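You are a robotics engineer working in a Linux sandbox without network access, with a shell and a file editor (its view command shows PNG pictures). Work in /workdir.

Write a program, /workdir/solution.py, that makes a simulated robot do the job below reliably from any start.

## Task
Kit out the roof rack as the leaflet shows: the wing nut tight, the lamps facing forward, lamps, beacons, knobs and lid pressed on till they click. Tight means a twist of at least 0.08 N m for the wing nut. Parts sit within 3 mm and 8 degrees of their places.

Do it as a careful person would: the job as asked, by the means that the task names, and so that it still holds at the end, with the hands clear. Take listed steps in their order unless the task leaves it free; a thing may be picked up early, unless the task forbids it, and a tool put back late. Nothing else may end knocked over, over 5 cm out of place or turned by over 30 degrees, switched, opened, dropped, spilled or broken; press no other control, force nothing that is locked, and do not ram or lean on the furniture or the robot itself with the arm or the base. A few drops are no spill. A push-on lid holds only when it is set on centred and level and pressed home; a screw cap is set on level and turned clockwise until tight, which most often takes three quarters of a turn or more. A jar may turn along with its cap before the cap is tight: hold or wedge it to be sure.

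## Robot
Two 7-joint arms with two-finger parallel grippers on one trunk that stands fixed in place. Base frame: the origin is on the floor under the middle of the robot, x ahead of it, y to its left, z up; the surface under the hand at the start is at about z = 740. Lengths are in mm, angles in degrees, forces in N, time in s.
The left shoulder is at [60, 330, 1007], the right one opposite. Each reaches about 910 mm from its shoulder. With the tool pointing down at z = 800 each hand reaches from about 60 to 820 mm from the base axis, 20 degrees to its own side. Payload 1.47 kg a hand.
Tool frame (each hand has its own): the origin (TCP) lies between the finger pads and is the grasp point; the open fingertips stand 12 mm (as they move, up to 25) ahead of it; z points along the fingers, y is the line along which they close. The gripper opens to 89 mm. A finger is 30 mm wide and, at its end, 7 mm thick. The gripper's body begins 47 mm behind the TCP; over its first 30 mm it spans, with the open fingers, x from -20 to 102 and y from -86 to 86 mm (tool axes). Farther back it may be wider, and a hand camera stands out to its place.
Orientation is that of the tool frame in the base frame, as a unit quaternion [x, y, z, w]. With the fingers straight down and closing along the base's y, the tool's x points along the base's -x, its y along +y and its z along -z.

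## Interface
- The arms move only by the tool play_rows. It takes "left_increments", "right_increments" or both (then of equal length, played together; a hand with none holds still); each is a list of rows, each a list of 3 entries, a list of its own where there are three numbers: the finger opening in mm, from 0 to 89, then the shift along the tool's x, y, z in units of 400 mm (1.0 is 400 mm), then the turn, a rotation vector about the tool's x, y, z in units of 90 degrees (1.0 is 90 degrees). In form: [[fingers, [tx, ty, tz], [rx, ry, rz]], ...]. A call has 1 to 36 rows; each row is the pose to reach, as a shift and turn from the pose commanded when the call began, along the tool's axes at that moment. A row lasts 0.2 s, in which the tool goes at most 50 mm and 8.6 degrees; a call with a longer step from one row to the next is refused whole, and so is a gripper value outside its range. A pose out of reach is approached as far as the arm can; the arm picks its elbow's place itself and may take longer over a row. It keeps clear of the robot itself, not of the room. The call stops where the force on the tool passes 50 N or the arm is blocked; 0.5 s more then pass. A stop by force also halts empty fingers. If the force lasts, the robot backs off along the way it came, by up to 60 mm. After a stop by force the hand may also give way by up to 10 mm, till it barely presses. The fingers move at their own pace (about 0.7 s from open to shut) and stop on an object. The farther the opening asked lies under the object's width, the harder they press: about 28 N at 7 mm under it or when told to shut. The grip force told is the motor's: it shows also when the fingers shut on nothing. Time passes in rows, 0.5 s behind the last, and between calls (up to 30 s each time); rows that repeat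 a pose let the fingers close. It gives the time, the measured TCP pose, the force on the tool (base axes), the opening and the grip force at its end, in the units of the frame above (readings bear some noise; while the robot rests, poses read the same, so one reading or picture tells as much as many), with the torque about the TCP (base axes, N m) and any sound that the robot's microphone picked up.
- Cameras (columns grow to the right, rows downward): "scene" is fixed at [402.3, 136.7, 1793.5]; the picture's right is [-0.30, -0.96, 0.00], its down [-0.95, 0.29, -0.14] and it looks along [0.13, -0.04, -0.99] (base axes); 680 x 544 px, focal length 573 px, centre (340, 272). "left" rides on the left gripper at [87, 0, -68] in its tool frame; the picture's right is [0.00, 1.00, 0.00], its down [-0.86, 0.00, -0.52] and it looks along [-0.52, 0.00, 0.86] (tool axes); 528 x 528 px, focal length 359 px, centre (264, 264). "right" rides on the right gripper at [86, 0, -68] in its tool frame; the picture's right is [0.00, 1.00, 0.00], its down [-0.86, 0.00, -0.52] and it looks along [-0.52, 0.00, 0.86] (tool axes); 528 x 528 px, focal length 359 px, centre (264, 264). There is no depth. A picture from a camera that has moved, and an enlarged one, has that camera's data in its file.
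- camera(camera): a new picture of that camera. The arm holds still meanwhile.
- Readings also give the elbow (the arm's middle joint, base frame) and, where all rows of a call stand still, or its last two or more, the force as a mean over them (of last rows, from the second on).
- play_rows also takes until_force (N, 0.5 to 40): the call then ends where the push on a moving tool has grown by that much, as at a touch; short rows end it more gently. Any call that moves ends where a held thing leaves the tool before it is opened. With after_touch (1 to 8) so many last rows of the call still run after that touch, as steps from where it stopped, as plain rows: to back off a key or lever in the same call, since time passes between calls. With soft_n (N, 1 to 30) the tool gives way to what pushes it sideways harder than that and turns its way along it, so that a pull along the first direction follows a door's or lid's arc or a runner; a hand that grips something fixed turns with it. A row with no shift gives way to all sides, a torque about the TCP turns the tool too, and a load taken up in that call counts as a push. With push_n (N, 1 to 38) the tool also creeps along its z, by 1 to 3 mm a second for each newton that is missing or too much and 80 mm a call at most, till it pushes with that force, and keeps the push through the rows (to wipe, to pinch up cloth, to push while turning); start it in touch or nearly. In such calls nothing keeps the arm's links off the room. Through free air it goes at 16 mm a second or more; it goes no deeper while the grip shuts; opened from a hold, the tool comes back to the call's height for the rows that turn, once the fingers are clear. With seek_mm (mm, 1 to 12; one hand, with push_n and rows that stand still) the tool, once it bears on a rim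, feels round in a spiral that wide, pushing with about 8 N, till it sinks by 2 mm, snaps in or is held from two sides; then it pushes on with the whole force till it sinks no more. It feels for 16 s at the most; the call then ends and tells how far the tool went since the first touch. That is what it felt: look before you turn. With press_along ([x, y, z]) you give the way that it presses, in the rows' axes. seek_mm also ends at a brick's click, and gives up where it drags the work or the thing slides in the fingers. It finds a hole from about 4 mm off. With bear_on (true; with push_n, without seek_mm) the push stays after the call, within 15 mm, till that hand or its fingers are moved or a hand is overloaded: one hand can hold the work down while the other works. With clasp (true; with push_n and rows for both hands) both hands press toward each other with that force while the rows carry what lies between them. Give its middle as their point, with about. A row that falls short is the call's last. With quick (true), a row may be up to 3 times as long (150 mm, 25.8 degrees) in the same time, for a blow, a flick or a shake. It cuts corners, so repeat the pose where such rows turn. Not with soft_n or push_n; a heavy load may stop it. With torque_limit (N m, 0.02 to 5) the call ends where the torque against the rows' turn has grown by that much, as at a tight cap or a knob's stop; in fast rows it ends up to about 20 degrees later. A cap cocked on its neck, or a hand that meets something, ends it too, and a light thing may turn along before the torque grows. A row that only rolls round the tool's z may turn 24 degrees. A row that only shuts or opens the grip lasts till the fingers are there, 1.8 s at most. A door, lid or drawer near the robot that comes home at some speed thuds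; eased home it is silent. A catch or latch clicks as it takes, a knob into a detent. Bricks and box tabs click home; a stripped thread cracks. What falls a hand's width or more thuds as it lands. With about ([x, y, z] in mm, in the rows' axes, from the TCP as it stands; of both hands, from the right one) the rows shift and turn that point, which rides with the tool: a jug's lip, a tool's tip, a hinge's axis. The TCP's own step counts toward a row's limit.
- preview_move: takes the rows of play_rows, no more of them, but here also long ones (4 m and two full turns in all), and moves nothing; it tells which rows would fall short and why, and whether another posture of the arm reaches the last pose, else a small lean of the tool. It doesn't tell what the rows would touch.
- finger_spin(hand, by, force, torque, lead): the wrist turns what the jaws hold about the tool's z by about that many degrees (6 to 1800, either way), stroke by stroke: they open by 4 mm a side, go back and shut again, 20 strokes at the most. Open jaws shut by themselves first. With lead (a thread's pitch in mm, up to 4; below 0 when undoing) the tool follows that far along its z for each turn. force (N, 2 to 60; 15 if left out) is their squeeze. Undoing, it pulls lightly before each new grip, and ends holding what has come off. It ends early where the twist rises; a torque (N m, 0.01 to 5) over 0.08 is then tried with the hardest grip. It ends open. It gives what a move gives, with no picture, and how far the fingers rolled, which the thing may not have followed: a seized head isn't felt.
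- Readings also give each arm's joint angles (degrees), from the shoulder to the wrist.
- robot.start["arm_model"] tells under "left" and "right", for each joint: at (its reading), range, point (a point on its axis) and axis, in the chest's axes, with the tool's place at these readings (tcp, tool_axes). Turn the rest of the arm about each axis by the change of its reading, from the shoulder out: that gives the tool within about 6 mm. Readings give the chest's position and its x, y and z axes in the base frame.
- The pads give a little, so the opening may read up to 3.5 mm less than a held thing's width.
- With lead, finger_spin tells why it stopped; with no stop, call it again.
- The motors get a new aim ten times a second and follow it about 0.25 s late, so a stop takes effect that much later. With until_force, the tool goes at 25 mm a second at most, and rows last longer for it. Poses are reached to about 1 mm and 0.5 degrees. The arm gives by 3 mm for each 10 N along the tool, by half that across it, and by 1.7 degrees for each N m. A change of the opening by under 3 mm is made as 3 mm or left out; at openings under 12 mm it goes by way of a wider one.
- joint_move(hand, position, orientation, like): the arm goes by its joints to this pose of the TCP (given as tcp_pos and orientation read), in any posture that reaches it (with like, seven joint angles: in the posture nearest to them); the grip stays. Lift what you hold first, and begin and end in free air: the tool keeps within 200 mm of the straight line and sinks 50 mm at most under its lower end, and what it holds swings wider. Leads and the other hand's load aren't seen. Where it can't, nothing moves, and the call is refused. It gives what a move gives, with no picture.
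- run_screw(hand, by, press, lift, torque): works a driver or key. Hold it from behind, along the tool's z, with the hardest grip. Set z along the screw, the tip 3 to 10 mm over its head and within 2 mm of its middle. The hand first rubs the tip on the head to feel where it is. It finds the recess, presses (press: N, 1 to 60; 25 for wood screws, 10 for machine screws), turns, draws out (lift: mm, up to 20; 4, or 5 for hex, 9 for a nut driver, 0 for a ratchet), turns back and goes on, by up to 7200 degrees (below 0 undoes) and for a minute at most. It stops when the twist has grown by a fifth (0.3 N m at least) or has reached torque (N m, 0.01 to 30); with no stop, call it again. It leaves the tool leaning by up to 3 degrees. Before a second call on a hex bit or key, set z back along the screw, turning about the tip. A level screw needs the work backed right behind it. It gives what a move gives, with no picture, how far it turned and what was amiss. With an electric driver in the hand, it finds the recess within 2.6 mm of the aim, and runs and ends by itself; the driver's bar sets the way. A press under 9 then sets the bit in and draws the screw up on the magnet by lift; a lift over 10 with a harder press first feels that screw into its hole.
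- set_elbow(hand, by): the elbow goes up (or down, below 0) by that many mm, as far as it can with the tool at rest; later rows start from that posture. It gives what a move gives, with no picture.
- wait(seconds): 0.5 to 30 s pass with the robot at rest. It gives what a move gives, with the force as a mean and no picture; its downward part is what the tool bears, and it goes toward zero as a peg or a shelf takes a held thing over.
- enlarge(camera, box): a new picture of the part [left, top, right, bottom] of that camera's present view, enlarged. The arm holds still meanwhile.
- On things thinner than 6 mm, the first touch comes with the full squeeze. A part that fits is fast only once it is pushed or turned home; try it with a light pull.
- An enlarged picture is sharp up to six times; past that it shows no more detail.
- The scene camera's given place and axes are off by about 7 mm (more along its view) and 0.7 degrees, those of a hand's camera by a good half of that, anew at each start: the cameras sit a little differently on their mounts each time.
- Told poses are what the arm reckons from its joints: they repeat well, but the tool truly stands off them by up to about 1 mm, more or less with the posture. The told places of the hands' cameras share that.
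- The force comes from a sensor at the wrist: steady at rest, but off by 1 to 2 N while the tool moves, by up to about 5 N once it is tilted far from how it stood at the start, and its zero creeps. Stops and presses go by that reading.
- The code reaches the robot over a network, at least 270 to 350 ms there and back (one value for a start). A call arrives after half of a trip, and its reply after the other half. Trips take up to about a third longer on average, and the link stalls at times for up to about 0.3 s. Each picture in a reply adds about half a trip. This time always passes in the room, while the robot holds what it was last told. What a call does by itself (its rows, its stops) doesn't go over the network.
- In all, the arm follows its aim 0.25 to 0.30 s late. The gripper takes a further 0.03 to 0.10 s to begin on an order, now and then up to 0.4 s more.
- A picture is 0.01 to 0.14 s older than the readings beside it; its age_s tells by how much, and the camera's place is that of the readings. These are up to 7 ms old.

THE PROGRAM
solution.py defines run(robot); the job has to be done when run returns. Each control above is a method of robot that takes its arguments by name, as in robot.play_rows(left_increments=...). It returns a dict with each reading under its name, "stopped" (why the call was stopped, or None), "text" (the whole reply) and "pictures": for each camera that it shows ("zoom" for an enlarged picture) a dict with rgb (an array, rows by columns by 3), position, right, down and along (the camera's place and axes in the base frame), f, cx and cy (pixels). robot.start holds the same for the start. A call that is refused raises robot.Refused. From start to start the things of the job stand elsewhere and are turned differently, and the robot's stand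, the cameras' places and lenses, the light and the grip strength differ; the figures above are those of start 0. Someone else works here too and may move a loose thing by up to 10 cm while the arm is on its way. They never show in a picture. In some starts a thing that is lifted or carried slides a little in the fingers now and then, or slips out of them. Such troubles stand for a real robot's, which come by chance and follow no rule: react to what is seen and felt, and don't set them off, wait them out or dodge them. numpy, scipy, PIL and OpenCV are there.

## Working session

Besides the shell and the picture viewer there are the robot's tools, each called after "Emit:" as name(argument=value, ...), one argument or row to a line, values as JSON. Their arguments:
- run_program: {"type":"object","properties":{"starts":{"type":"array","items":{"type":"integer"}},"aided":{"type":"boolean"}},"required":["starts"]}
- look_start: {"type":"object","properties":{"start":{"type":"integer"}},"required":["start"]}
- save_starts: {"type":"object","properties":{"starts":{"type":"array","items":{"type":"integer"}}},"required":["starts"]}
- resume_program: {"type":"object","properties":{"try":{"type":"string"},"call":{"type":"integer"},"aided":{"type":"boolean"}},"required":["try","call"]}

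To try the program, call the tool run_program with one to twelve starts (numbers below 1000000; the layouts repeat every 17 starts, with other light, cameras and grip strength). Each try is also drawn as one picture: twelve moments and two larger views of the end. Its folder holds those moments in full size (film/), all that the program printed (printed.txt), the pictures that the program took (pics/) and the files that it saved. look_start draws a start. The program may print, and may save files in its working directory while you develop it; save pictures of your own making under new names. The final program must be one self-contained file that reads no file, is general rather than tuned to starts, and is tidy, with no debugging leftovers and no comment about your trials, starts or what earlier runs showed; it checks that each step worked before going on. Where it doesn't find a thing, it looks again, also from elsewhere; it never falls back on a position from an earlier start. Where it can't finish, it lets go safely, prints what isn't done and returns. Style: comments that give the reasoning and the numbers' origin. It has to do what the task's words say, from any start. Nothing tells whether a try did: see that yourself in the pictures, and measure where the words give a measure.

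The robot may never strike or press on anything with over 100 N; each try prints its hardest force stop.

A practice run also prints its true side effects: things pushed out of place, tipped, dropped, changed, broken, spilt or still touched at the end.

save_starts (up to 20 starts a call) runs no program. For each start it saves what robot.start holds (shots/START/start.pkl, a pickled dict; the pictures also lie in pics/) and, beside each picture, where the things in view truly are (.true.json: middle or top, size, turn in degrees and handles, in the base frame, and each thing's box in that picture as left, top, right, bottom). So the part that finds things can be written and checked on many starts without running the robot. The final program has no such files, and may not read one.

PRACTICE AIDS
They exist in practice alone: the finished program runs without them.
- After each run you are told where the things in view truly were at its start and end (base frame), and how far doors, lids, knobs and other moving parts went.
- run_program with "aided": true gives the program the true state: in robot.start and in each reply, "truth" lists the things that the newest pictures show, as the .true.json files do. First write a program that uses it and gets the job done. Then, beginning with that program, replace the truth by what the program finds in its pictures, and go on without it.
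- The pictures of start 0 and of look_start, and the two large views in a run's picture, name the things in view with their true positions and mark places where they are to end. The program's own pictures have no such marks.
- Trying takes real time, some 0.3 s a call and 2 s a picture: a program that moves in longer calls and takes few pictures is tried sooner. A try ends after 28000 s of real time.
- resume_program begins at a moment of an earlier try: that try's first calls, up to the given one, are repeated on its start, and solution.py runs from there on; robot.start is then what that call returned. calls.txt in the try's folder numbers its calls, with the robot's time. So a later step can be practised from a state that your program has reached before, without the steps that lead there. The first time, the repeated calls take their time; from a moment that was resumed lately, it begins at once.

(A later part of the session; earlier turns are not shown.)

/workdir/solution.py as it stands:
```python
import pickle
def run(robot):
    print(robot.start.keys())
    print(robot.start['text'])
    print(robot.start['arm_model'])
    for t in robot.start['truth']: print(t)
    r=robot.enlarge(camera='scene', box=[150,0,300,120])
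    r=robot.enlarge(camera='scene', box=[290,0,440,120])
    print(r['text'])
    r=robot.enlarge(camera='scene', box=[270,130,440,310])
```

View /workdir/view/m0.png

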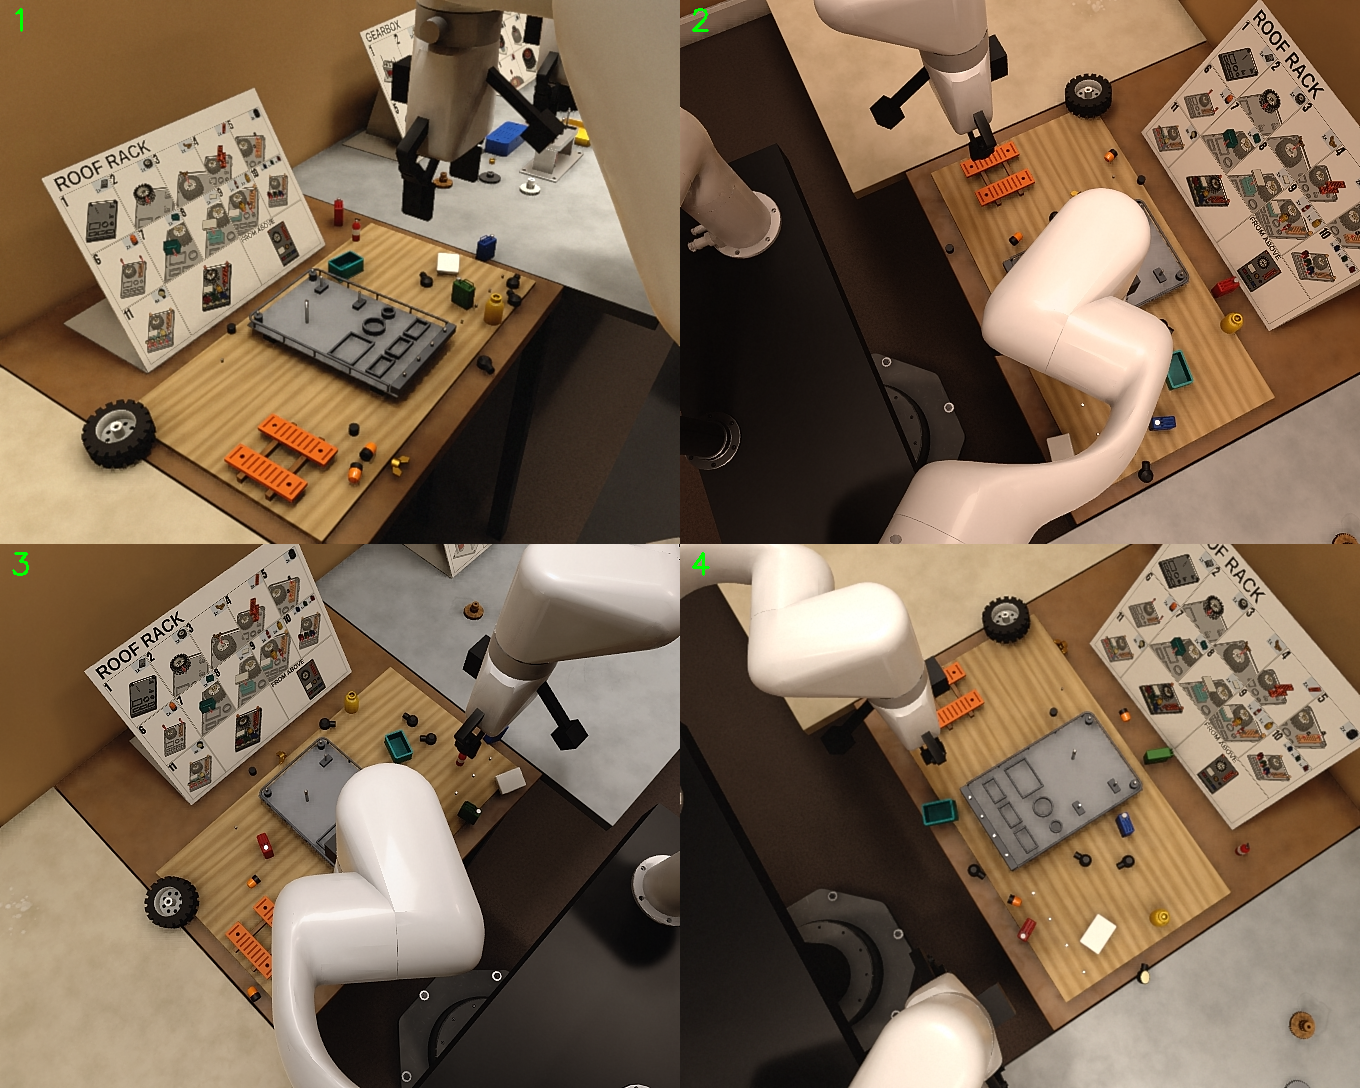

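View /workdir/view/m1.png

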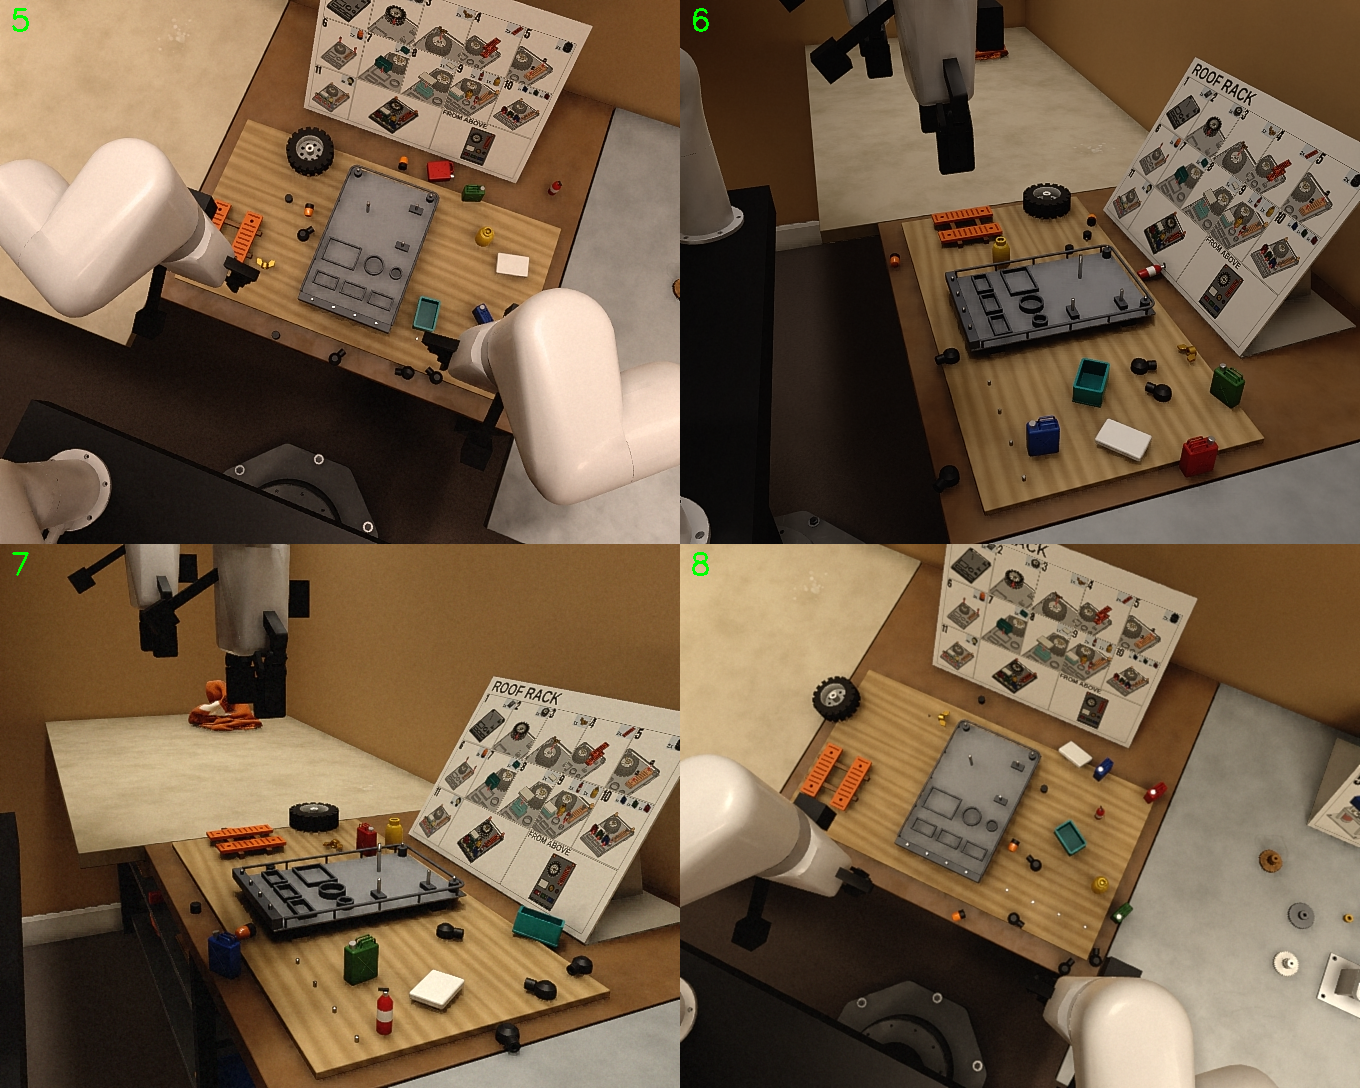

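View /workdir/view/m2.png

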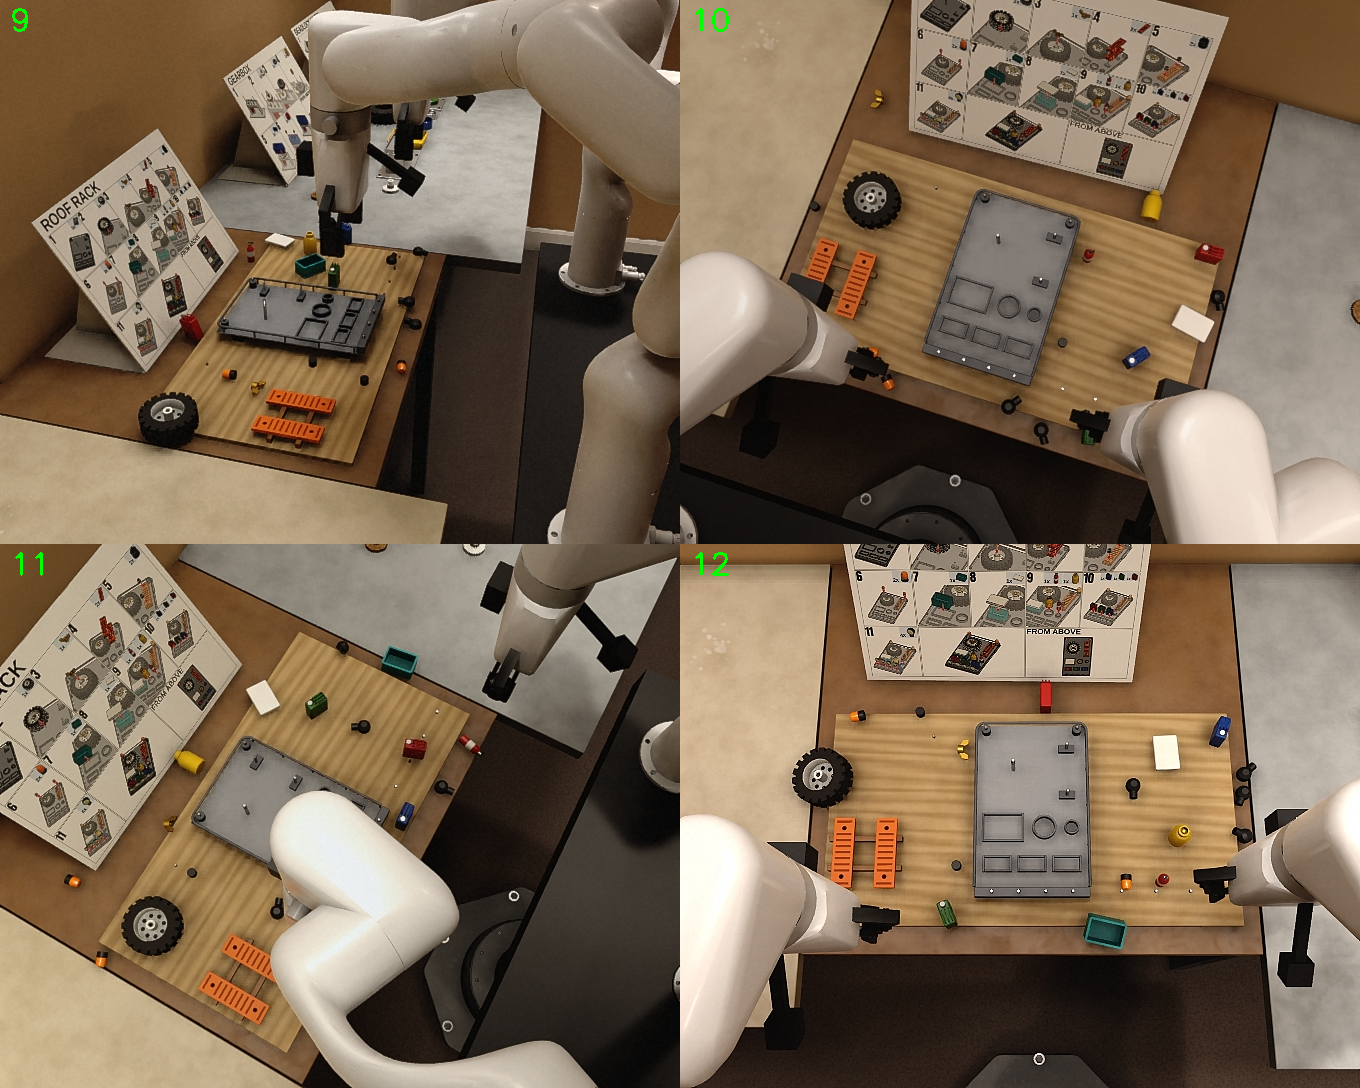

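View /workdir/view/m3.png

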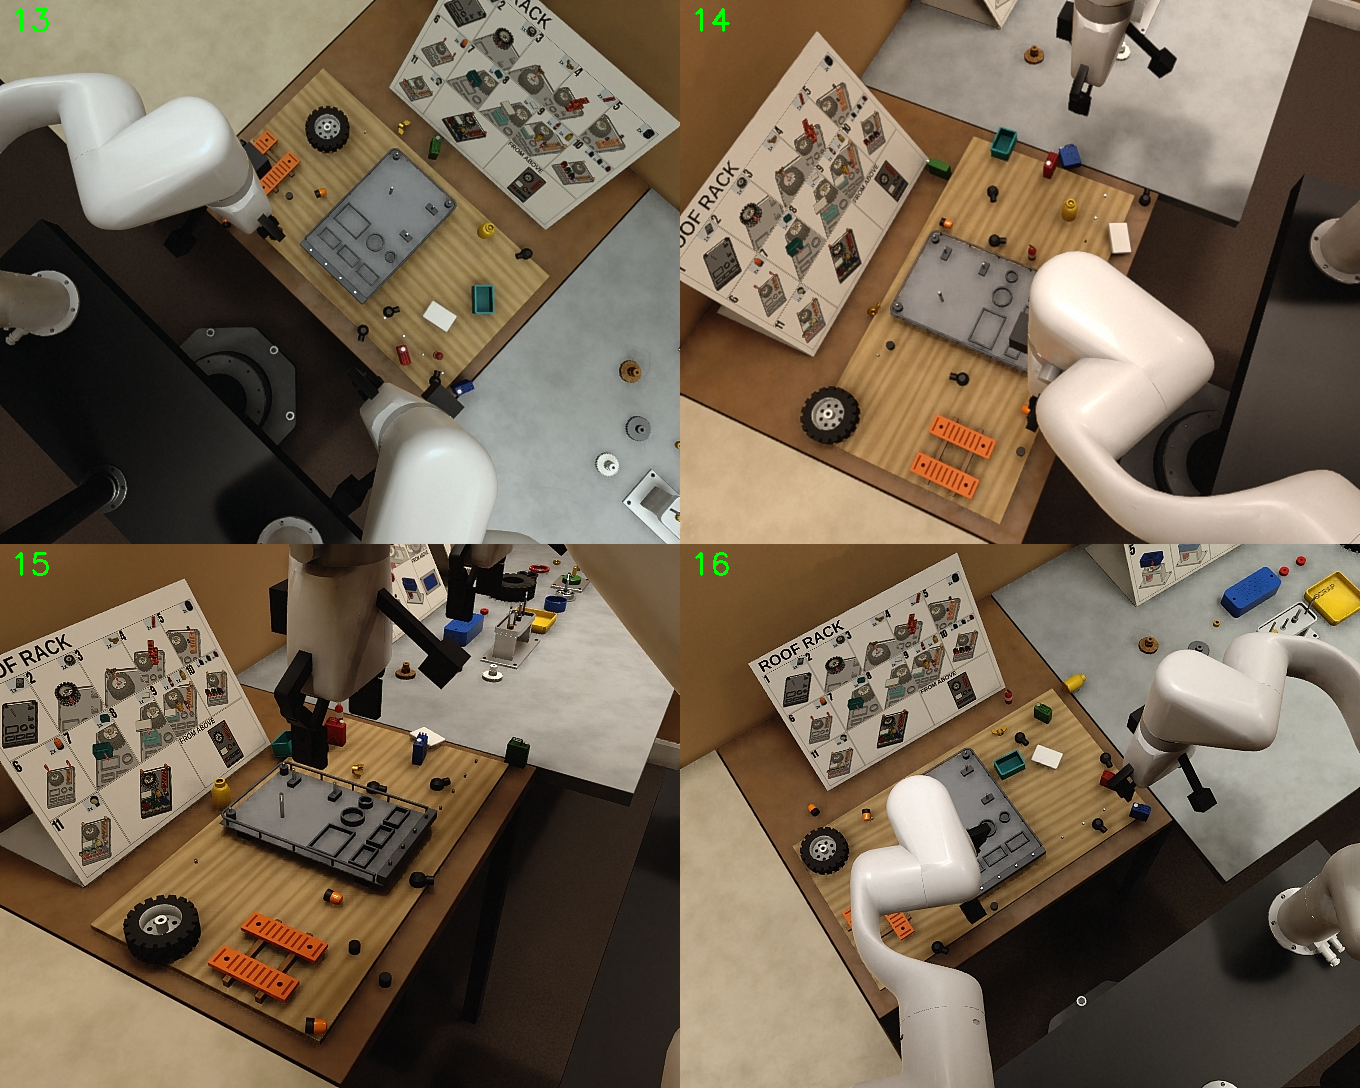

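```bash
cd /workdir; cat > dev/t.py <<'EOF'
import pickle, numpy as np, json, collections
T=collections.defaultdict(list)
for s in range(17):
    seen={}
    for c in ['scene','left','right']:
        j=json.load(open(f'shots/{s}/pics/000_{c}.true.json'))
        for t in j['things']:
            seen[(t['name'],tuple(t['centre']))]=t
    for t in seen.values(): T[t['name']].append((s,t))
for n,l in T.items():
    print(n, l[0][1]['size'], set(k for s,t in l for k in t)-{'name','centre','size','yaw','tilt','foot_top_z','box'})
    print('  ',' '.join(f"{s}:({t['centre'][0]:.0f},{t['centre'][1]:.0f},{t['centre'][2]:.0f})t{t['tilt']}" for s,t in l))
EOF
python3 dev/t.py
```

```text
model jerry can [35.0, 17.0, 47.0] set()
   0:(422,-47,763)t0 0:(532,-260,763)t0 0:(589,-71,772)t0 1:(782,-313,763)t0 1:(464,-203,772)t0 1:(497,-359,763)t0 2:(744,-146,763)t0 2:(463,-296,772)t0 2:(535,-290,772)t0 3:(612,109,772)t0 3:(397,-189,772)t0 3:(468,-355,767)t18 4:(500,-205,772)t0 4:(853,-76,757)t90 4:(731,-147,772)t0 5:(799,-48,748)t90 5:(770,-116,772)t0 5:(565,-200,772)t0 6:(630,-394,763)t0 6:(710,-317,772)t0 6:(474,-327,772)t0 7:(660,12,772)t0 7:(492,-315,772)t0 7:(368,-233,763)t0 8:(764,-279,772)t0 8:(539,-307,763)t0 8:(765,-176,772)t0 9:(743,48,767)t16 9:(543,-169,772)t0 9:(575,-361,763)t0 10:(701,-313,772)t0 10:(393,-213,772)t0 10:(516,-249,772)t0 11:(443,-125,772)t0 11:(619,-116,772)t0 11:(405,-16,772)t0 12:(796,-2,757)t90 12:(456,140,772)t0 12:(732,-266,772)t0 13:(465,-232,772)t0 13:(801,-2,763)t0 13:(498,-353,763)t0 14:(606,-270,772)t0 14:(799,-188,757)t90 14:(585,-315,748)t90 15:(675,-246,772)t0 15:(387,-352,763)t0 15:(527,-269,772)t0 16:(480,-200,772)t0 16:(675,-178,772)t0 16:(395,-208,772)t0
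model cooler [54.0, 36.0, 26.0] set()
   0:(736,189,762)t0 1:(666,-169,762)t0 2:(598,-228,762)t0 3:(580,-202,762)t0 4:(482,39,760)t14 5:(535,-111,762)t0 6:(560,-256,762)t0 7:(732,-307,760)t14 8:(623,-173,762)t0 9:(604,-211,762)t0 10:(463,-361,758)t10 11:(539,-261,753)t0 12:(434,-83,760)t21 13:(645,-270,762)t0 14:(706,-283,762)t0 15:(735,-191,758)t17 16:(621,-60,762)t0
model gas bottle [27.0, 27.0, 47.0] set()
   0:(688,-161,772)t0 1:(406,-193,772)t0 2:(718,-203,772)t0 3:(709,-208,772)t0 4:(693,-304,772)t0 5:(702,-160,772)t0 6:(527,45,772)t0 7:(713,21,772)t0 8:(567,-254,772)t0 9:(627,-284,772)t0 10:(756,-212,754)t90 11:(758,64,754)t90 12:(571,-196,772)t0 13:(747,-185,772)t0 14:(539,-198,772)t0 15:(739,-11,763)t0 16:(703,-279,754)t90
model fire extinguisher [15.0, 15.0, 46.0] set()
   0:(786,24,763)t0 1:(710,-266,772)t0 2:(474,-144,772)t0 3:(478,-264,772)t0 4:(877,-286,763)t0 5:(837,-250,763)t0 6:(745,-47,752)t76 7:(472,-406,772)t0 8:(686,-203,772)t0 9:(741,-235,763)t0 10:(644,-139,772)t0 11:(365,-183,748)t90 12:(505,-167,772)t0 13:(509,-280,772)t0 14:(568,-94,772)t0 15:(704,-309,772)t0 16:(751,-145,763)t0
spare wheel [84.0, 84.0, 30.0] set()
   0:(780,351,762)t13 1:(687,303,760)t9 2:(718,284,762)t13 3:(654,288,762)t12 4:(767,284,762)t13 5:(745,186,764)t0 6:(654,198,764)t0 7:(637,170,764)t0 8:(684,344,761)t10 9:(676,269,764)t0 10:(629,205,764)t0 11:(657,315,764)t0 12:(662,334,762)t13 13:(681,174,764)t0 14:(750,286,764)t0 15:(628,245,764)t0 16:(671,327,764)t0
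sand ladder [30.0, 104.0, 6.0] set()
   0:(547,345,762)t0 0:(547,283,762)t0 1:(497,245,762)t0 1:(497,183,762)t0 2:(497,245,762)t0 2:(497,183,762)t0 3:(497,245,762)t0 3:(497,183,762)t0 4:(597,245,762)t0 4:(597,183,762)t0 5:(547,295,762)t0 5:(547,233,762)t0 6:(497,195,762)t0 6:(497,133,762)t0 7:(497,145,762)t0 7:(497,83,762)t0 8:(547,295,762)t0 8:(547,233,762)t0 9:(497,245,762)t0 9:(497,183,762)t0 10:(497,245,762)t0 10:(497,183,762)t0 11:(497,345,762)t0 11:(497,283,762)t0 12:(547,295,762)t0 12:(547,233,762)t0 13:(547,245,762)t0 13:(547,183,762)t0 14:(547,295,762)t0 14:(547,233,762)t0 15:(497,245,762)t0 15:(497,183,762)t0 16:(497,345,762)t0 16:(497,283,762)t0
cooler lid [55.0, 37.0, 12.0] set()
   0:(698,-84,755)t0 1:(532,-284,755)t0 2:(380,-261,751)t18 3:(387,-298,753)t22 4:(595,-272,755)t0 5:(673,-222,755)t0 6:(563,-346,755)t0 7:(549,-374,755)t0 8:(776,-116,754)t25 9:(701,-305,755)t0 10:(593,-318,755)t0 11:(708,-91,755)t0 12:(703,-185,755)t0 13:(566,-233,755)t0 14:(440,-187,754)t23 15:(540,-331,755)t0 16:(595,-132,755)t0
wing nut [32.0, 13.0, 16.0] set()
   0:(463,354,755)t90 1:(379,134,746)t90 2:(607,111,755)t90 3:(729,-37,751)t116 4:(829,192,749)t71 5:(521,182,755)t90 6:(705,-235,755)t90 7:(623,53,755)t90 8:(738,142,755)t90 9:(578,160,755)t90 10:(799,262,746)t90 11:(728,167,748)t83 12:(709,124,755)t90 13:(794,75,746)t90 14:(777,103,753)t116 15:(598,-183,755)t90 16:(698,-87,755)t90
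ladder knob [14.0, 14.0, 12.0] set()
   0:(415,66,746)t180 0:(499,231,755)t0 1:(717,61,755)t0 1:(452,123,755)t0 2:(721,91,755)t0 2:(363,127,746)t0 3:(747,21,746)t0 3:(522,148,755)t0 4:(525,293,746)t0 4:(744,90,755)t0 5:(649,190,755)t0 5:(412,118,746)t0 6:(642,46,755)t0 6:(686,78,755)t0 7:(373,-73,746)t0 7:(497,-8,755)t0 8:(807,95,746)t0 8:(690,-92,755)t0 9:(511,77,755)t0 9:(417,101,755)t0 10:(507,-140,755)t0 10:(597,293,746)t0 11:(413,183,755)t0 11:(652,218,755)t0 12:(529,130,755)t0 12:(771,192,755)t0 13:(535,137,755)t0 13:(547,282,747)t90 14:(455,217,755)t0 14:(720,148,755)t0 15:(370,168,746)t0 15:(420,150,755)t0 16:(568,243,755)t0 16:(403,123,755)t0
beacon [16.0, 16.0, 22.0] set()
   0:(468,-67,757)t93 0:(453,267,757)t93 1:(411,182,757)t93 1:(416,144,757)t93 2:(473,89,757)t93 2:(695,157,757)t93 3:(583,167,757)t93 3:(447,291,748)t93 4:(850,19,748)t93 4:(509,-154,757)t93 5:(640,148,757)t93 5:(792,21,748)t93 6:(711,122,757)t93 6:(365,107,748)t93 7:(490,193,748)t93 7:(406,-182,757)t93 8:(568,-87,757)t93 8:(416,-52,748)t93 9:(633,143,757)t93 9:(367,45,748)t93 10:(373,89,748)t93 10:(407,127,757)t93 11:(702,395,748)t93 11:(808,318,748)t93 12:(763,289,757)t93 12:(503,-116,758)t85 13:(414,193,748)t94 13:(582,97,757)t93 14:(734,-91,757)t93 14:(469,155,757)t93 15:(481,92,757)t93 15:(402,266,757)t93 16:(764,305,748)t93 16:(692,226,757)t93
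spot lamp [22.0, 16.0, 32.0] set()
   0:(432,-100,748)t90 1:(400,-257,757)t90 2:(619,-159,757)t90 3:(371,46,748)t90 4:(622,-364,748)t80 5:(431,-110,750)t77 6:(401,-152,757)t90 7:(576,-457,748)t90 8:(451,-147,757)t90 9:(395,-141,757)t90 10:(372,-150,748)t90 11:(508,202,757)t90 12:(576,-293,752)t113 13:(766,-269,757)t90 14:(591,152,757)t90 15:(399,5,757)t90 16:(394,247,757)t90
```

```bash
cd /workdir; cat > dev/lib0.py <<'EOF'
import numpy as np, time, pickle, os
from scipy.spatial.transform import Rotation as Rot
DOWN=np.diag([-1.,1,-1])
def rz(a): return Rot.from_euler('z',a,degrees=True).as_matrix()
def ry(a): return Rot.from_euler('y',a,degrees=True).as_matrix()
def rx(a): return Rot.from_euler('x',a,degrees=True).as_matrix()
class B:
    def __init__(s,robot):
        s.r=robot; s.last=robot.start; s.g={'left':89,'right':89}
    def pose(s,h):
        return np.array(s.last[h+'_tcp_pos']),Rot.from_quat(s.last[h+'_orientation']).as_matrix()
    def move(s,h,p,R,g=None,step=40,**kw):
        if g is not None: s.g[h]=g
        p0,R0=s.pose(h)
        d=R0.T@(np.array(p,float)-p0); w=Rot.from_matrix(R0.T@R).as_rotvec(degrees=True)
        n=int(max(1,np.ceil(np.linalg.norm(d)/step),np.ceil(np.linalg.norm(w)/8)))
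        rows=[[s.g[h],list(d*k/n/400),list(w*k/n/90)] for k in range(1,n+1)]
        t=time.time()
        s.last=s.r.play_rows(**{h+'_increments':rows},**kw)
        p1,R1=s.pose(h)
        print('move',h,np.round(p,1),'err',np.round(p1-p,2),np.round(Rot.from_matrix(R1@R.T).as_rotvec(degrees=True),2),s.last['stopped'],list(s.last.get('pictures',{})),'t',s.last['t'],'F',s.last[h+'_contact_force'],round(time.time()-t,2))
        return s.last
EOF
cat dev/lib0.py > solution.py; cat >> solution.py <<'EOF'
def run(robot):
    print(os.getcwd(), os.listdir('.'), os.path.exists('/workdir/dev'), os.cpu_count())
    b=B(robot)
    r=b.move('left',[700,100,1050],DOWN@ry(-20))
    print(r['text'])
    t=time.time()
    r=robot.camera(camera='left'); print(time.time()-t, r.keys(), r['text'])
    for y in (130,330):
      for x in (20,180,340):
        t=time.time()
        r=robot.enlarge(camera='left', box=[x,y,x+180,y+180])
        print(time.time()-t)
    print(r['text'], {k:v for k,v in r['pictures']['zoom'].items() if k!='rgb'})
EOF
```

```text
(no output)
```

Emit:
run_program(
  starts=[0],
)

```text
start 0: the program ran to its end; ended at 7 s after 8 calls; force stops 0; side effects: none; picture: runs/003_start0/film.png
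truly, at the start (base frame, mm): model jerry can middle [422.0, -47.0, 763.0], turned 66.0 degrees; model jerry can middle [532.0, -260.0, 763.0], turned -6.0 degrees; model jerry can middle [589.0, -71.0, 772.0], turned 72.0 degrees; model cooler middle [736.0, 189.0, 762.0], turned -156.0 degrees; model gas bottle middle [688.0, -161.0, 772.0], turned 32.0 degrees; model fire extinguisher middle [786.0, 24.0, 763.0], turned -174.0 degrees; spare wheel middle [780.0, 351.0, 762.0], turned -158.0 degrees; sand ladder middle [547.0, 345.0, 762.0], turned -90.0 degrees; sand ladder middle [547.0, 283.0, 762.0], turned -90.0 degrees; cooler lid middle [698.0, -84.0, 755.0], turned -47.0 degrees; wing nut middle [463.0, 354.0, 755.0], turned 106.0 degrees; ladder knob middle [415.0, 66.0, 746.0], turned 115.0 degrees; ladder knob middle [499.0, 231.0, 755.0], turned 27.0 degrees; beacon middle [468.0, -67.0, 757.0], turned -149.0 degrees; beacon middle [453.0, 267.0, 757.0], turned -132.0 degrees; spot lamp middle [432.0, -100.0, 748.0], turned -164.0 degrees
truly, at the end (base frame, mm): model jerry can middle [422.0, -47.0, 763.0], turned 66.0 degrees; model jerry can middle [532.0, -260.0, 763.0], turned -6.0 degrees; model jerry can middle [589.0, -71.0, 772.0], turned 72.0 degrees; model cooler middle [736.0, 189.0, 762.0], turned -156.0 degrees; model gas bottle middle [688.0, -161.0, 772.0], turned 32.0 degrees; model fire extinguisher middle [786.0, 24.0, 763.0], turned -174.0 degrees; spare wheel middle [780.0, 351.0, 762.0], turned -158.0 degrees; sand ladder middle [547.0, 345.0, 762.0], turned -90.0 degrees; sand ladder middle [547.0, 283.0, 762.0], turned -90.0 degrees; cooler lid middle [698.0, -84.0, 755.0], turned -47.0 degrees; wing nut middle [463.0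, 354.0, 755.0], turned 106.0 degrees; ladder knob middle [415.0, 66.0, 746.0], turned 115.0 degrees; beacon middle [468.0, -67.0, 757.0], turned -149.0 degrees; spot lamp middle [432.0, -100.0, 748.0], turned -164.0 degrees; spot lamp middle [712.0, -205.0, 757.0], turned -8.0 degrees; spot lamp middle [503.0, -131.0, 757.0], turned 39.0 degrees
/workdir/runs/003_start0 ['.link', 'solution.py', 'printed.txt', 'pics'] True 2
move left [ 700  100 1050] err [-0.3  0.   0.4] [0.   0.19 0.  ] None [] t 3.0 F [0.0, -0.4, 0.6] 2.32
t: 3.0
left_tcp_pos: [699.7, 100.0, 1050.4]
left_orientation: [0.0, 0.985, 0.0, 0.172]
left_contact_force: [0.0, -0.4, 0.6]
left_wrist_torque: [0.06, 0.04, 0.02]
left_finger_gap: 88.8
left_gripper_force: 0.2
left_joint angles: [32.4, 27.4, -14.5, 73.7, -0.2, 61.1, -159.4]
left_elbow: [218.9, 245.0, 1244.0]
right_tcp_pos: [371.2, -124.0, 1081.5]
right_orientation: [0.0, 1.0, 0.0, 0.0]
right_contact_force: [0.3, -0.3, 0.2]
right_wrist_torque: [0.04, 0.05, 0.0]
right_finger_gap: 88.8
right_gripper_force: 0.0
right_joint angles: [60.9, -22.3, -22.0, 118.3, -8.3, 82.6, -138.6]
right_elbow: [45.1, -397.1, 1297.0]
left joints allow a turn about the tool's z of: [20.0, -360.0]
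chest position: [0.0, 0.0, 1007.1]
chest axes: [[1.0, 0.0, 0.0], [0.0, 1.0, 0.0], [0.0, 0.0, 1.0]]
1.1020750999450684 dict_keys(['stopped', 'text', 'taken', 'pictures']) taken
1.1029860973358154
0.9026880264282227
1.1553573608398438
1.159735918045044
0.8263673782348633
0.9120209217071533
2.93 times; it has an f, cx and cy of its own {'position': array([ 595.9,  100. , 1085.6]), 'right': array([-6.e-04,  1.e+00, -3.e-04]), 'down': array([6.306e-01, 6.000e-04, 7.761e-01]), 'along': array([ 7.761e-01,  2.000e-04, -6.306e-01]), 'f': 1051.9, 'cx': -222.9, 'cy': -193.6, 'age_s': 0.087}
```

```bash
cd /workdir; ls runs/003_start0/pics; python3 -c "
import cv2,numpy as np,glob
f=sorted(glob.glob('runs/003_start0/pics/*zoom.png'))
im=[cv2.imread(x) for x in f]
def crop(i): return i
a=np.vstack([np.hstack([i[:, :469] for i in im[:2]]+[im[2]]),np.hstack([i[:, :469] for i in im[3:5]]+[im[5]])])
cv2.imwrite('view/a.png',a[::-1,::-1])
"
```

```text
000_left.json
000_left.png
000_right.json
000_right.png
000_scene.json
000_scene.png
002_left.json
002_left.png
003_zoom.json
003_zoom.png
004_zoom.json
004_zoom.png
005_zoom.json
005_zoom.png
007_zoom.json
007_zoom.png
008_zoom.json
008_zoom.png
009_zoom.json
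009_zoom.png
```

View /workdir/view/a.png

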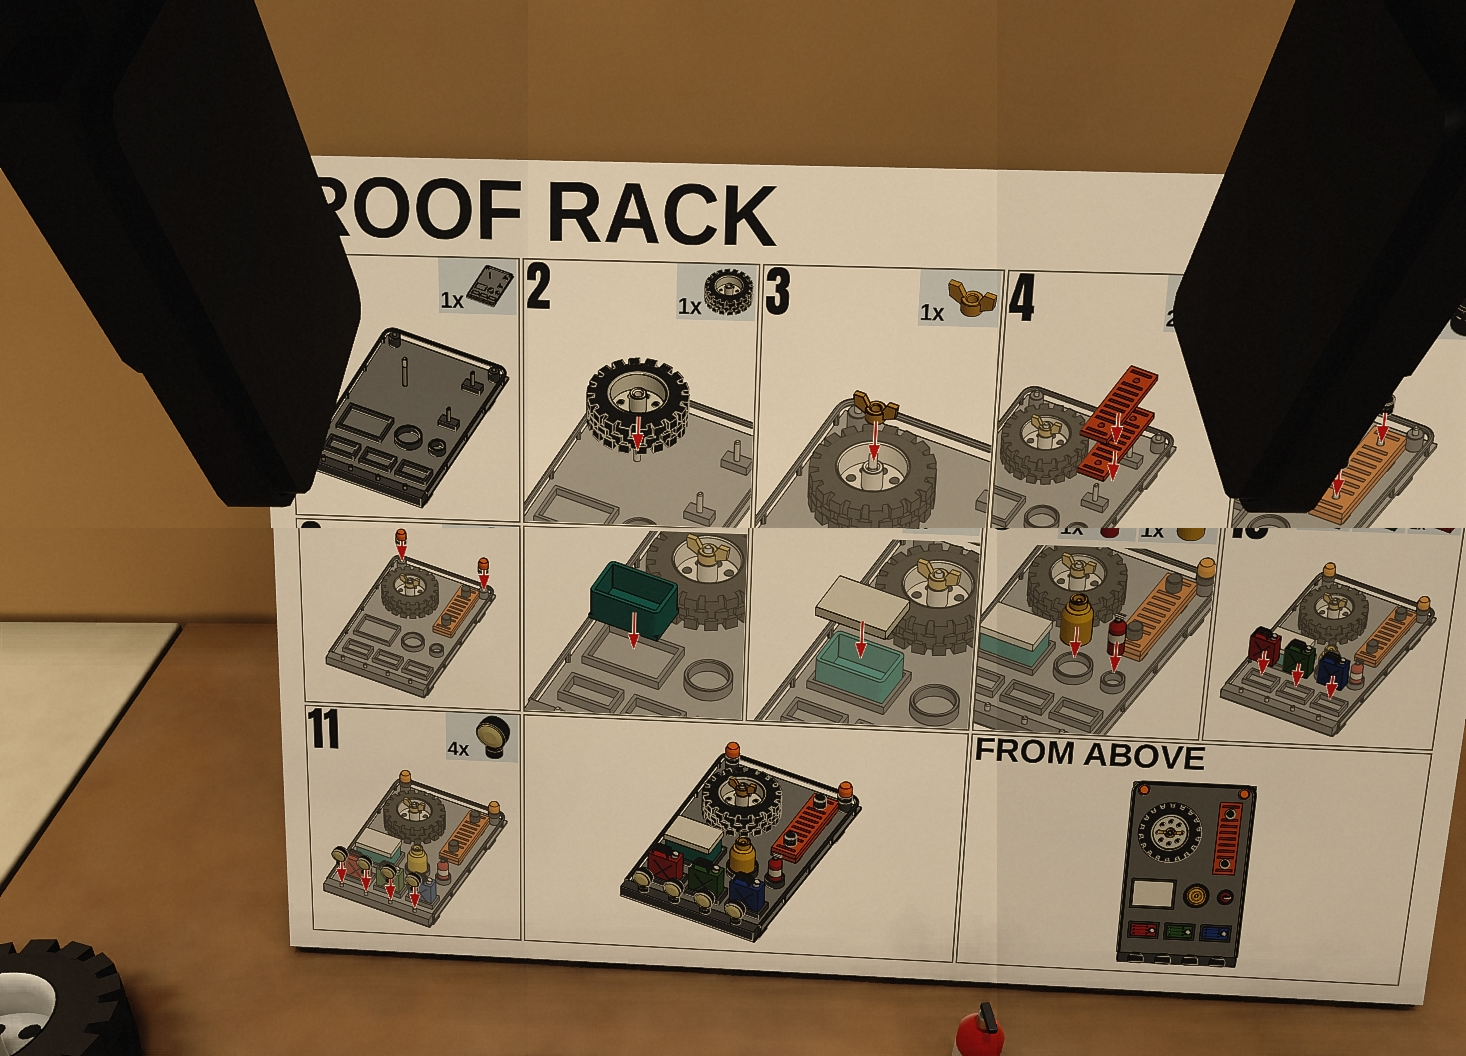

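```bash
cd /workdir; cat >> dev/lib0.py <<'EOF'
    def proj(s,h,P):
        p,R=s.pose(h)
        Rc=R@np.array([[0,-.8558,-.5174],[1,0,0],[0,-.5174,.8558]])
        c=p+R@np.array([86.5,0,-68])
        q=Rc.T@(np.array(P,float)-c)
        f=s.r.start['pictures'][h]['f']
        return 264+f*q[0]/q[2],264+f*q[1]/q[2],f/q[2]
    def zoom(s,h,P,mm,tag=''):
        u,v,k=s.proj(h,P); w=max(44,min(264,mm*k/2))
        u=np.clip(u,w,528-w); v=np.clip(v,w,528-w)
        r=s.r.enlarge(camera=h,box=[int(u-w),int(v-w),int(u-w)+int(2*w),int(v-w)+int(2*w)])
        s.log(h,r['pictures']['zoom'],tag,r)
    def cam(s,h,tag='',hand=None):
        r=s.r.camera(camera=h); s.log(h,r['pictures'][h],tag,r)
    def log(s,h,pic,tag,r):
        if not hasattr(s,'L'): s.L=[]
        s.L.append(dict(h=h,pic=pic,tag=tag,truth=r.get('truth'),read={k:v for k,v in s.last.items() if k not in('pictures','text','truth')}))
    def save(s): pickle.dump(s.L,open('log.pkl','wb'))
EOF
cat dev/lib0.py > solution.py; cat >> solution.py <<'EOF'
def run(robot):
    b=B(robot)
    b.move('right',[300,-420,1050],DOWN)
    def views(h,P,mm,tag,yaws=(0,)):
        P=np.array(P,float)
        for yaw in yaws:
            R=rz(yaw)@DOWN
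            for ang in (2,50):
                d=np.tan(np.radians(ang))*(900-P[2])
                c=np.array([P[0],P[1],900])+R@np.array([d,0,0])
                b.move(h,c-R@np.array([86.5,0,-68]),R)
                b.zoom(h,P,mm,f'{tag} {yaw} {ang}')
    h='left'
    views(h,[463,354,755],50,'nut',(0,90))
    views(h,[453,267,757],40,'beacon',(0,90))
    views(h,[499,231,755],30,'knob')
    views(h,[415,66,746],30,'knobup')
    views(h,[547,314,762],130,'ladder')
    views(h,[780,351,762],110,'wheel',(180,))
    views(h,[736,189,762],80,'cooler',(180,))
    b.move('left',[300,420,1050],DOWN@rz(-90))
    h='right'
    views(h,[432,-100,748],50,'lamp',(0,90))
    views(h,[422,-47,763],70,'can',(0,90))
    views(h,[688,-161,772],70,'bottle',(90,))
    views(h,[698,-84,755],80,'lid',(90,))
    b.save()
EOF
```

```text
(no output)
```

Emit:
run_program(
  starts=[0],
  aided=true,
)

```text
start 0: the program ran to its end; ended at 104 s after 62 calls; force stops 0; side effects: none; picture: runs/004_start0/film.png
truly, at the start (base frame, mm): model jerry can middle [422.0, -47.0, 763.0], turned 66.0 degrees; model jerry can middle [532.0, -260.0, 763.0], turned -6.0 degrees; model jerry can middle [589.0, -71.0, 772.0], turned 72.0 degrees; model cooler middle [736.0, 189.0, 762.0], turned -156.0 degrees; model gas bottle middle [688.0, -161.0, 772.0], turned 32.0 degrees; model fire extinguisher middle [786.0, 24.0, 763.0], turned -174.0 degrees; spare wheel middle [780.0, 351.0, 762.0], turned -158.0 degrees; sand ladder middle [547.0, 345.0, 762.0], turned -90.0 degrees; sand ladder middle [547.0, 283.0, 762.0], turned -90.0 degrees; cooler lid middle [698.0, -84.0, 755.0], turned -47.0 degrees; wing nut middle [463.0, 354.0, 755.0], turned 106.0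 degrees; ladder knob middle [415.0, 66.0, 746.0], turned 115.0 degrees; ladder knob middle [499.0, 231.0, 755.0], turned 27.0 degrees; beacon middle [468.0, -67.0, 757.0], turned -149.0 degrees; beacon middle [453.0, 267.0, 757.0], turned -132.0 degrees; spot lamp middle [432.0, -100.0, 748.0], turned -164.0 degrees
truly, at the end (base frame, mm): model jerry can middle [422.0, -47.0, 763.0], turned 66.0 degrees; model jerry can middle [589.0, -71.0, 772.0], turned 72.0 degrees; model cooler middle [736.0, 189.0, 762.0], turned -156.0 degrees; model gas bottle middle [688.0, -161.0, 772.0], turned 32.0 degrees; model fire extinguisher middle [786.0, 24.0, 763.0], turned -174.0 degrees; spare wheel middle [780.0, 351.0, 762.0], turned -158.0 degrees; sand ladder middle [547.0, 345.0, 762.0], turned -90.0 degrees; sand ladder middle [547.0, 283.0, 762.0], turned -90.0 degrees; cooler lid middle [698.0, -84.0, 755.0], turned -47.0 degrees; wing nut middle [463.0, 354.0, 755.0], turned 106.0 degrees; ladder knob middle [415.0, 66.0, 746.0], turned 115.0 degrees; ladder knob middle [499.0, 231.0, 755.0], turned 27.0 degrees; beacon middle [468.0, -67.0, 757.0], turned -149.0 degrees; beacon middle [453.0, 267.0, 757.0], turned -132.0 degrees; spot lamp middle [432.0, -100.0, 748.0], turned -164.0 degrees; spot lamp middle [712.0, -205.0, 757.0], turned -8.0 degrees
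] err [-0.4  0.1  0. ] [-0.11 -0.34  0.  ] None [] t 35.3 F [-0.1, 0.1, -0.1] 1.93
move left [496.1  66.  832. ] err [ 0.38  0.4  -0.1 ] [0.   0.34 0.  ] None [] t 38.7 F [0.2, -0.3, 0.3] 2.69
move left [318.  66. 832.] err [ 0.43 -0.1  -0.3 ] [-0.11  0.11  0.  ] None [] t 42.2 F [-0.2, -0.4, -0.1] 2.38
move left [628.7 314.  832. ] err [ 0.32 -1.3   0.2 ] [-0.11  0.23  0.  ] None [] t 46.9 F [-0.8, 0.4, 0.0] 3.02
move left [469. 314. 832.] err [-0.24  0.7  -1.  ] [ 0.23 -0.23  0.  ] None [] t 49.4 F [0.0, 0.4, 0.1] 1.48
move left [698.3 351.  832. ] err [-0.42  0.5   1.2 ] [-0.23  0.11 -0.23] None [] t 56.4 F [-0.1, 0.2, 0.2] 4.35
move left [858. 351. 832.] err [-77.06   0.8    0.1 ] [-0.   -0.34  0.46] None [] t 58.9 F [-0.6, 0.1, 0.3] 1.75
move left [654.3 189.  832. ] err [-0.92  0.8  -0.3 ] [-0.   -0.11 -0.11] None [] t 62.0 F [0.1, -0.3, 0.2] 1.87
move left [814. 189. 832.] err [-47.86   0.3    0.1 ] [-0.   -0.11  0.  ] None [] t 65.4 F [-0.3, -0.2, 0.1] 2.33
move left [ 300  420 1050] err [2.  1.1 2.2] [-0.24  0.24 -0.32] None [] t 70.2 F [-0.2, -0.4, 0.2] 3.22
move right [ 513.2 -100.   832. ] err [-0.59 -1.2  -0.7 ] [0.   0.   0.11] None [] t 74.4 F [0.4, -0.4, 0.3] 3.36
move right [ 337.4 -100.   832. ] err [0.35 0.7  0.5 ] [ 0.   -0.23  0.11] None [] t 77.0 F [-0.1, -0.4, -0.2] 1.57
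move right [432.  -18.8 832. ] err [-5.8  -6.09 -0.4 ] [ 0.08  0.24 -6.32] None [] t 81.8 F [0.1, 0.2, -0.3] 3.41
move right [ 432.  -194.6  832. ] err [-5.7000e+00  1.6275e+02 -1.0000e-01] [ 0.08  0.24 -6.32] None [] t 83.6 F [0.9, 0.2, -0.2] 1.39
move right [503.7 -47.  832. ] err [ 0.28  0.4  -0.8 ] [-0.23  0.11 -0.23] None [] t 87.4 F [-0.3, 0.1, -0.1] 2.48
move right [345.2 -47.  832. ] err [-0.13 -1.1   0.  ] [-0.11 -0.34  0.34] None [] t 89.9 F [0.3, 0.0, 0.2] 1.71
move right [422.   34.7 832. ] err [-3.1  -3.02  0.5 ] [ 0.    0.49 -3.49] None [] t 93.9 F [0.0, -0.2, -0.1] 2.51
move right [ 422.  -123.8  832. ] err [ -2.4  144.47  -0.7 ] [ 0.08  0.41 -3.65] None [] t 95.8 F [0.5, 0.1, 0.1] 1.2
move right [688. -79. 832.] err [-266.2    97.87   -1.7 ] [ 0.08  0.41 -3.65] None [] t 97.5 F [0.3, 0.2, 0.2] 1.34
move right [ 688. -227.  832.] err [-265.3   244.84   -1.6 ] [ 0.08  0.41 -4.21] None [] t 99.3 F [0.2, 0.2, 0.3] 1.3
move right [698.   -2.6 832. ] err [-273.4    19.76   -1.6 ] [ 0.08  0.41 -4.21] None [] t 101.1 F [0.2, 0.2, 0.1] 0.87
move right [ 698.  -170.3  832. ] err [-272.   186.    -2.8] [ 0.08  0.41 -4.62] None [] t 102.8 F [0.3, -0.1, 0.3] 0.93
```

```bash
cd /workdir; cat > dev/mont.py <<'EOF'
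import pickle,sys,cv2,numpy as np
def mont(ims,labels,cols,size,out):
    t=[]
    for im,l in zip(ims,labels):
        im=cv2.resize(np.ascontiguousarray(im),(size,size),interpolation=cv2.INTER_AREA)
        cv2.putText(im,l,(4,14),0,0.45,(0,255,0),1); t.append(im)
    while len(t)%cols: t.append(np.zeros_like(t[0]))
    cv2.imwrite(out,np.vstack([np.hstack(t[i:i+cols]) for i in range(0,len(t),cols)]))
if __name__=='__main__':
    L=pickle.load(open(sys.argv[1],'rb'))
    idx=eval('list('+sys.argv[2]+')'); g=float(sys.argv[5]) if len(sys.argv)>5 else 0.7
    mont([(255*(L[i]['pic']['rgb'][::-1,::-1,::-1]/255.)**g).astype('u1') for i in idx],[f"{i} {L[i]['tag']}" for i in idx],int(sys.argv[3]),int(sys.argv[4]),'view/a.png')
EOF
python3 dev/mont.py runs/004_start0/log.pkl "list(range(14))+[15,16,18,19,20,22,23,24]" 5 300
```

```text
(no output)
```

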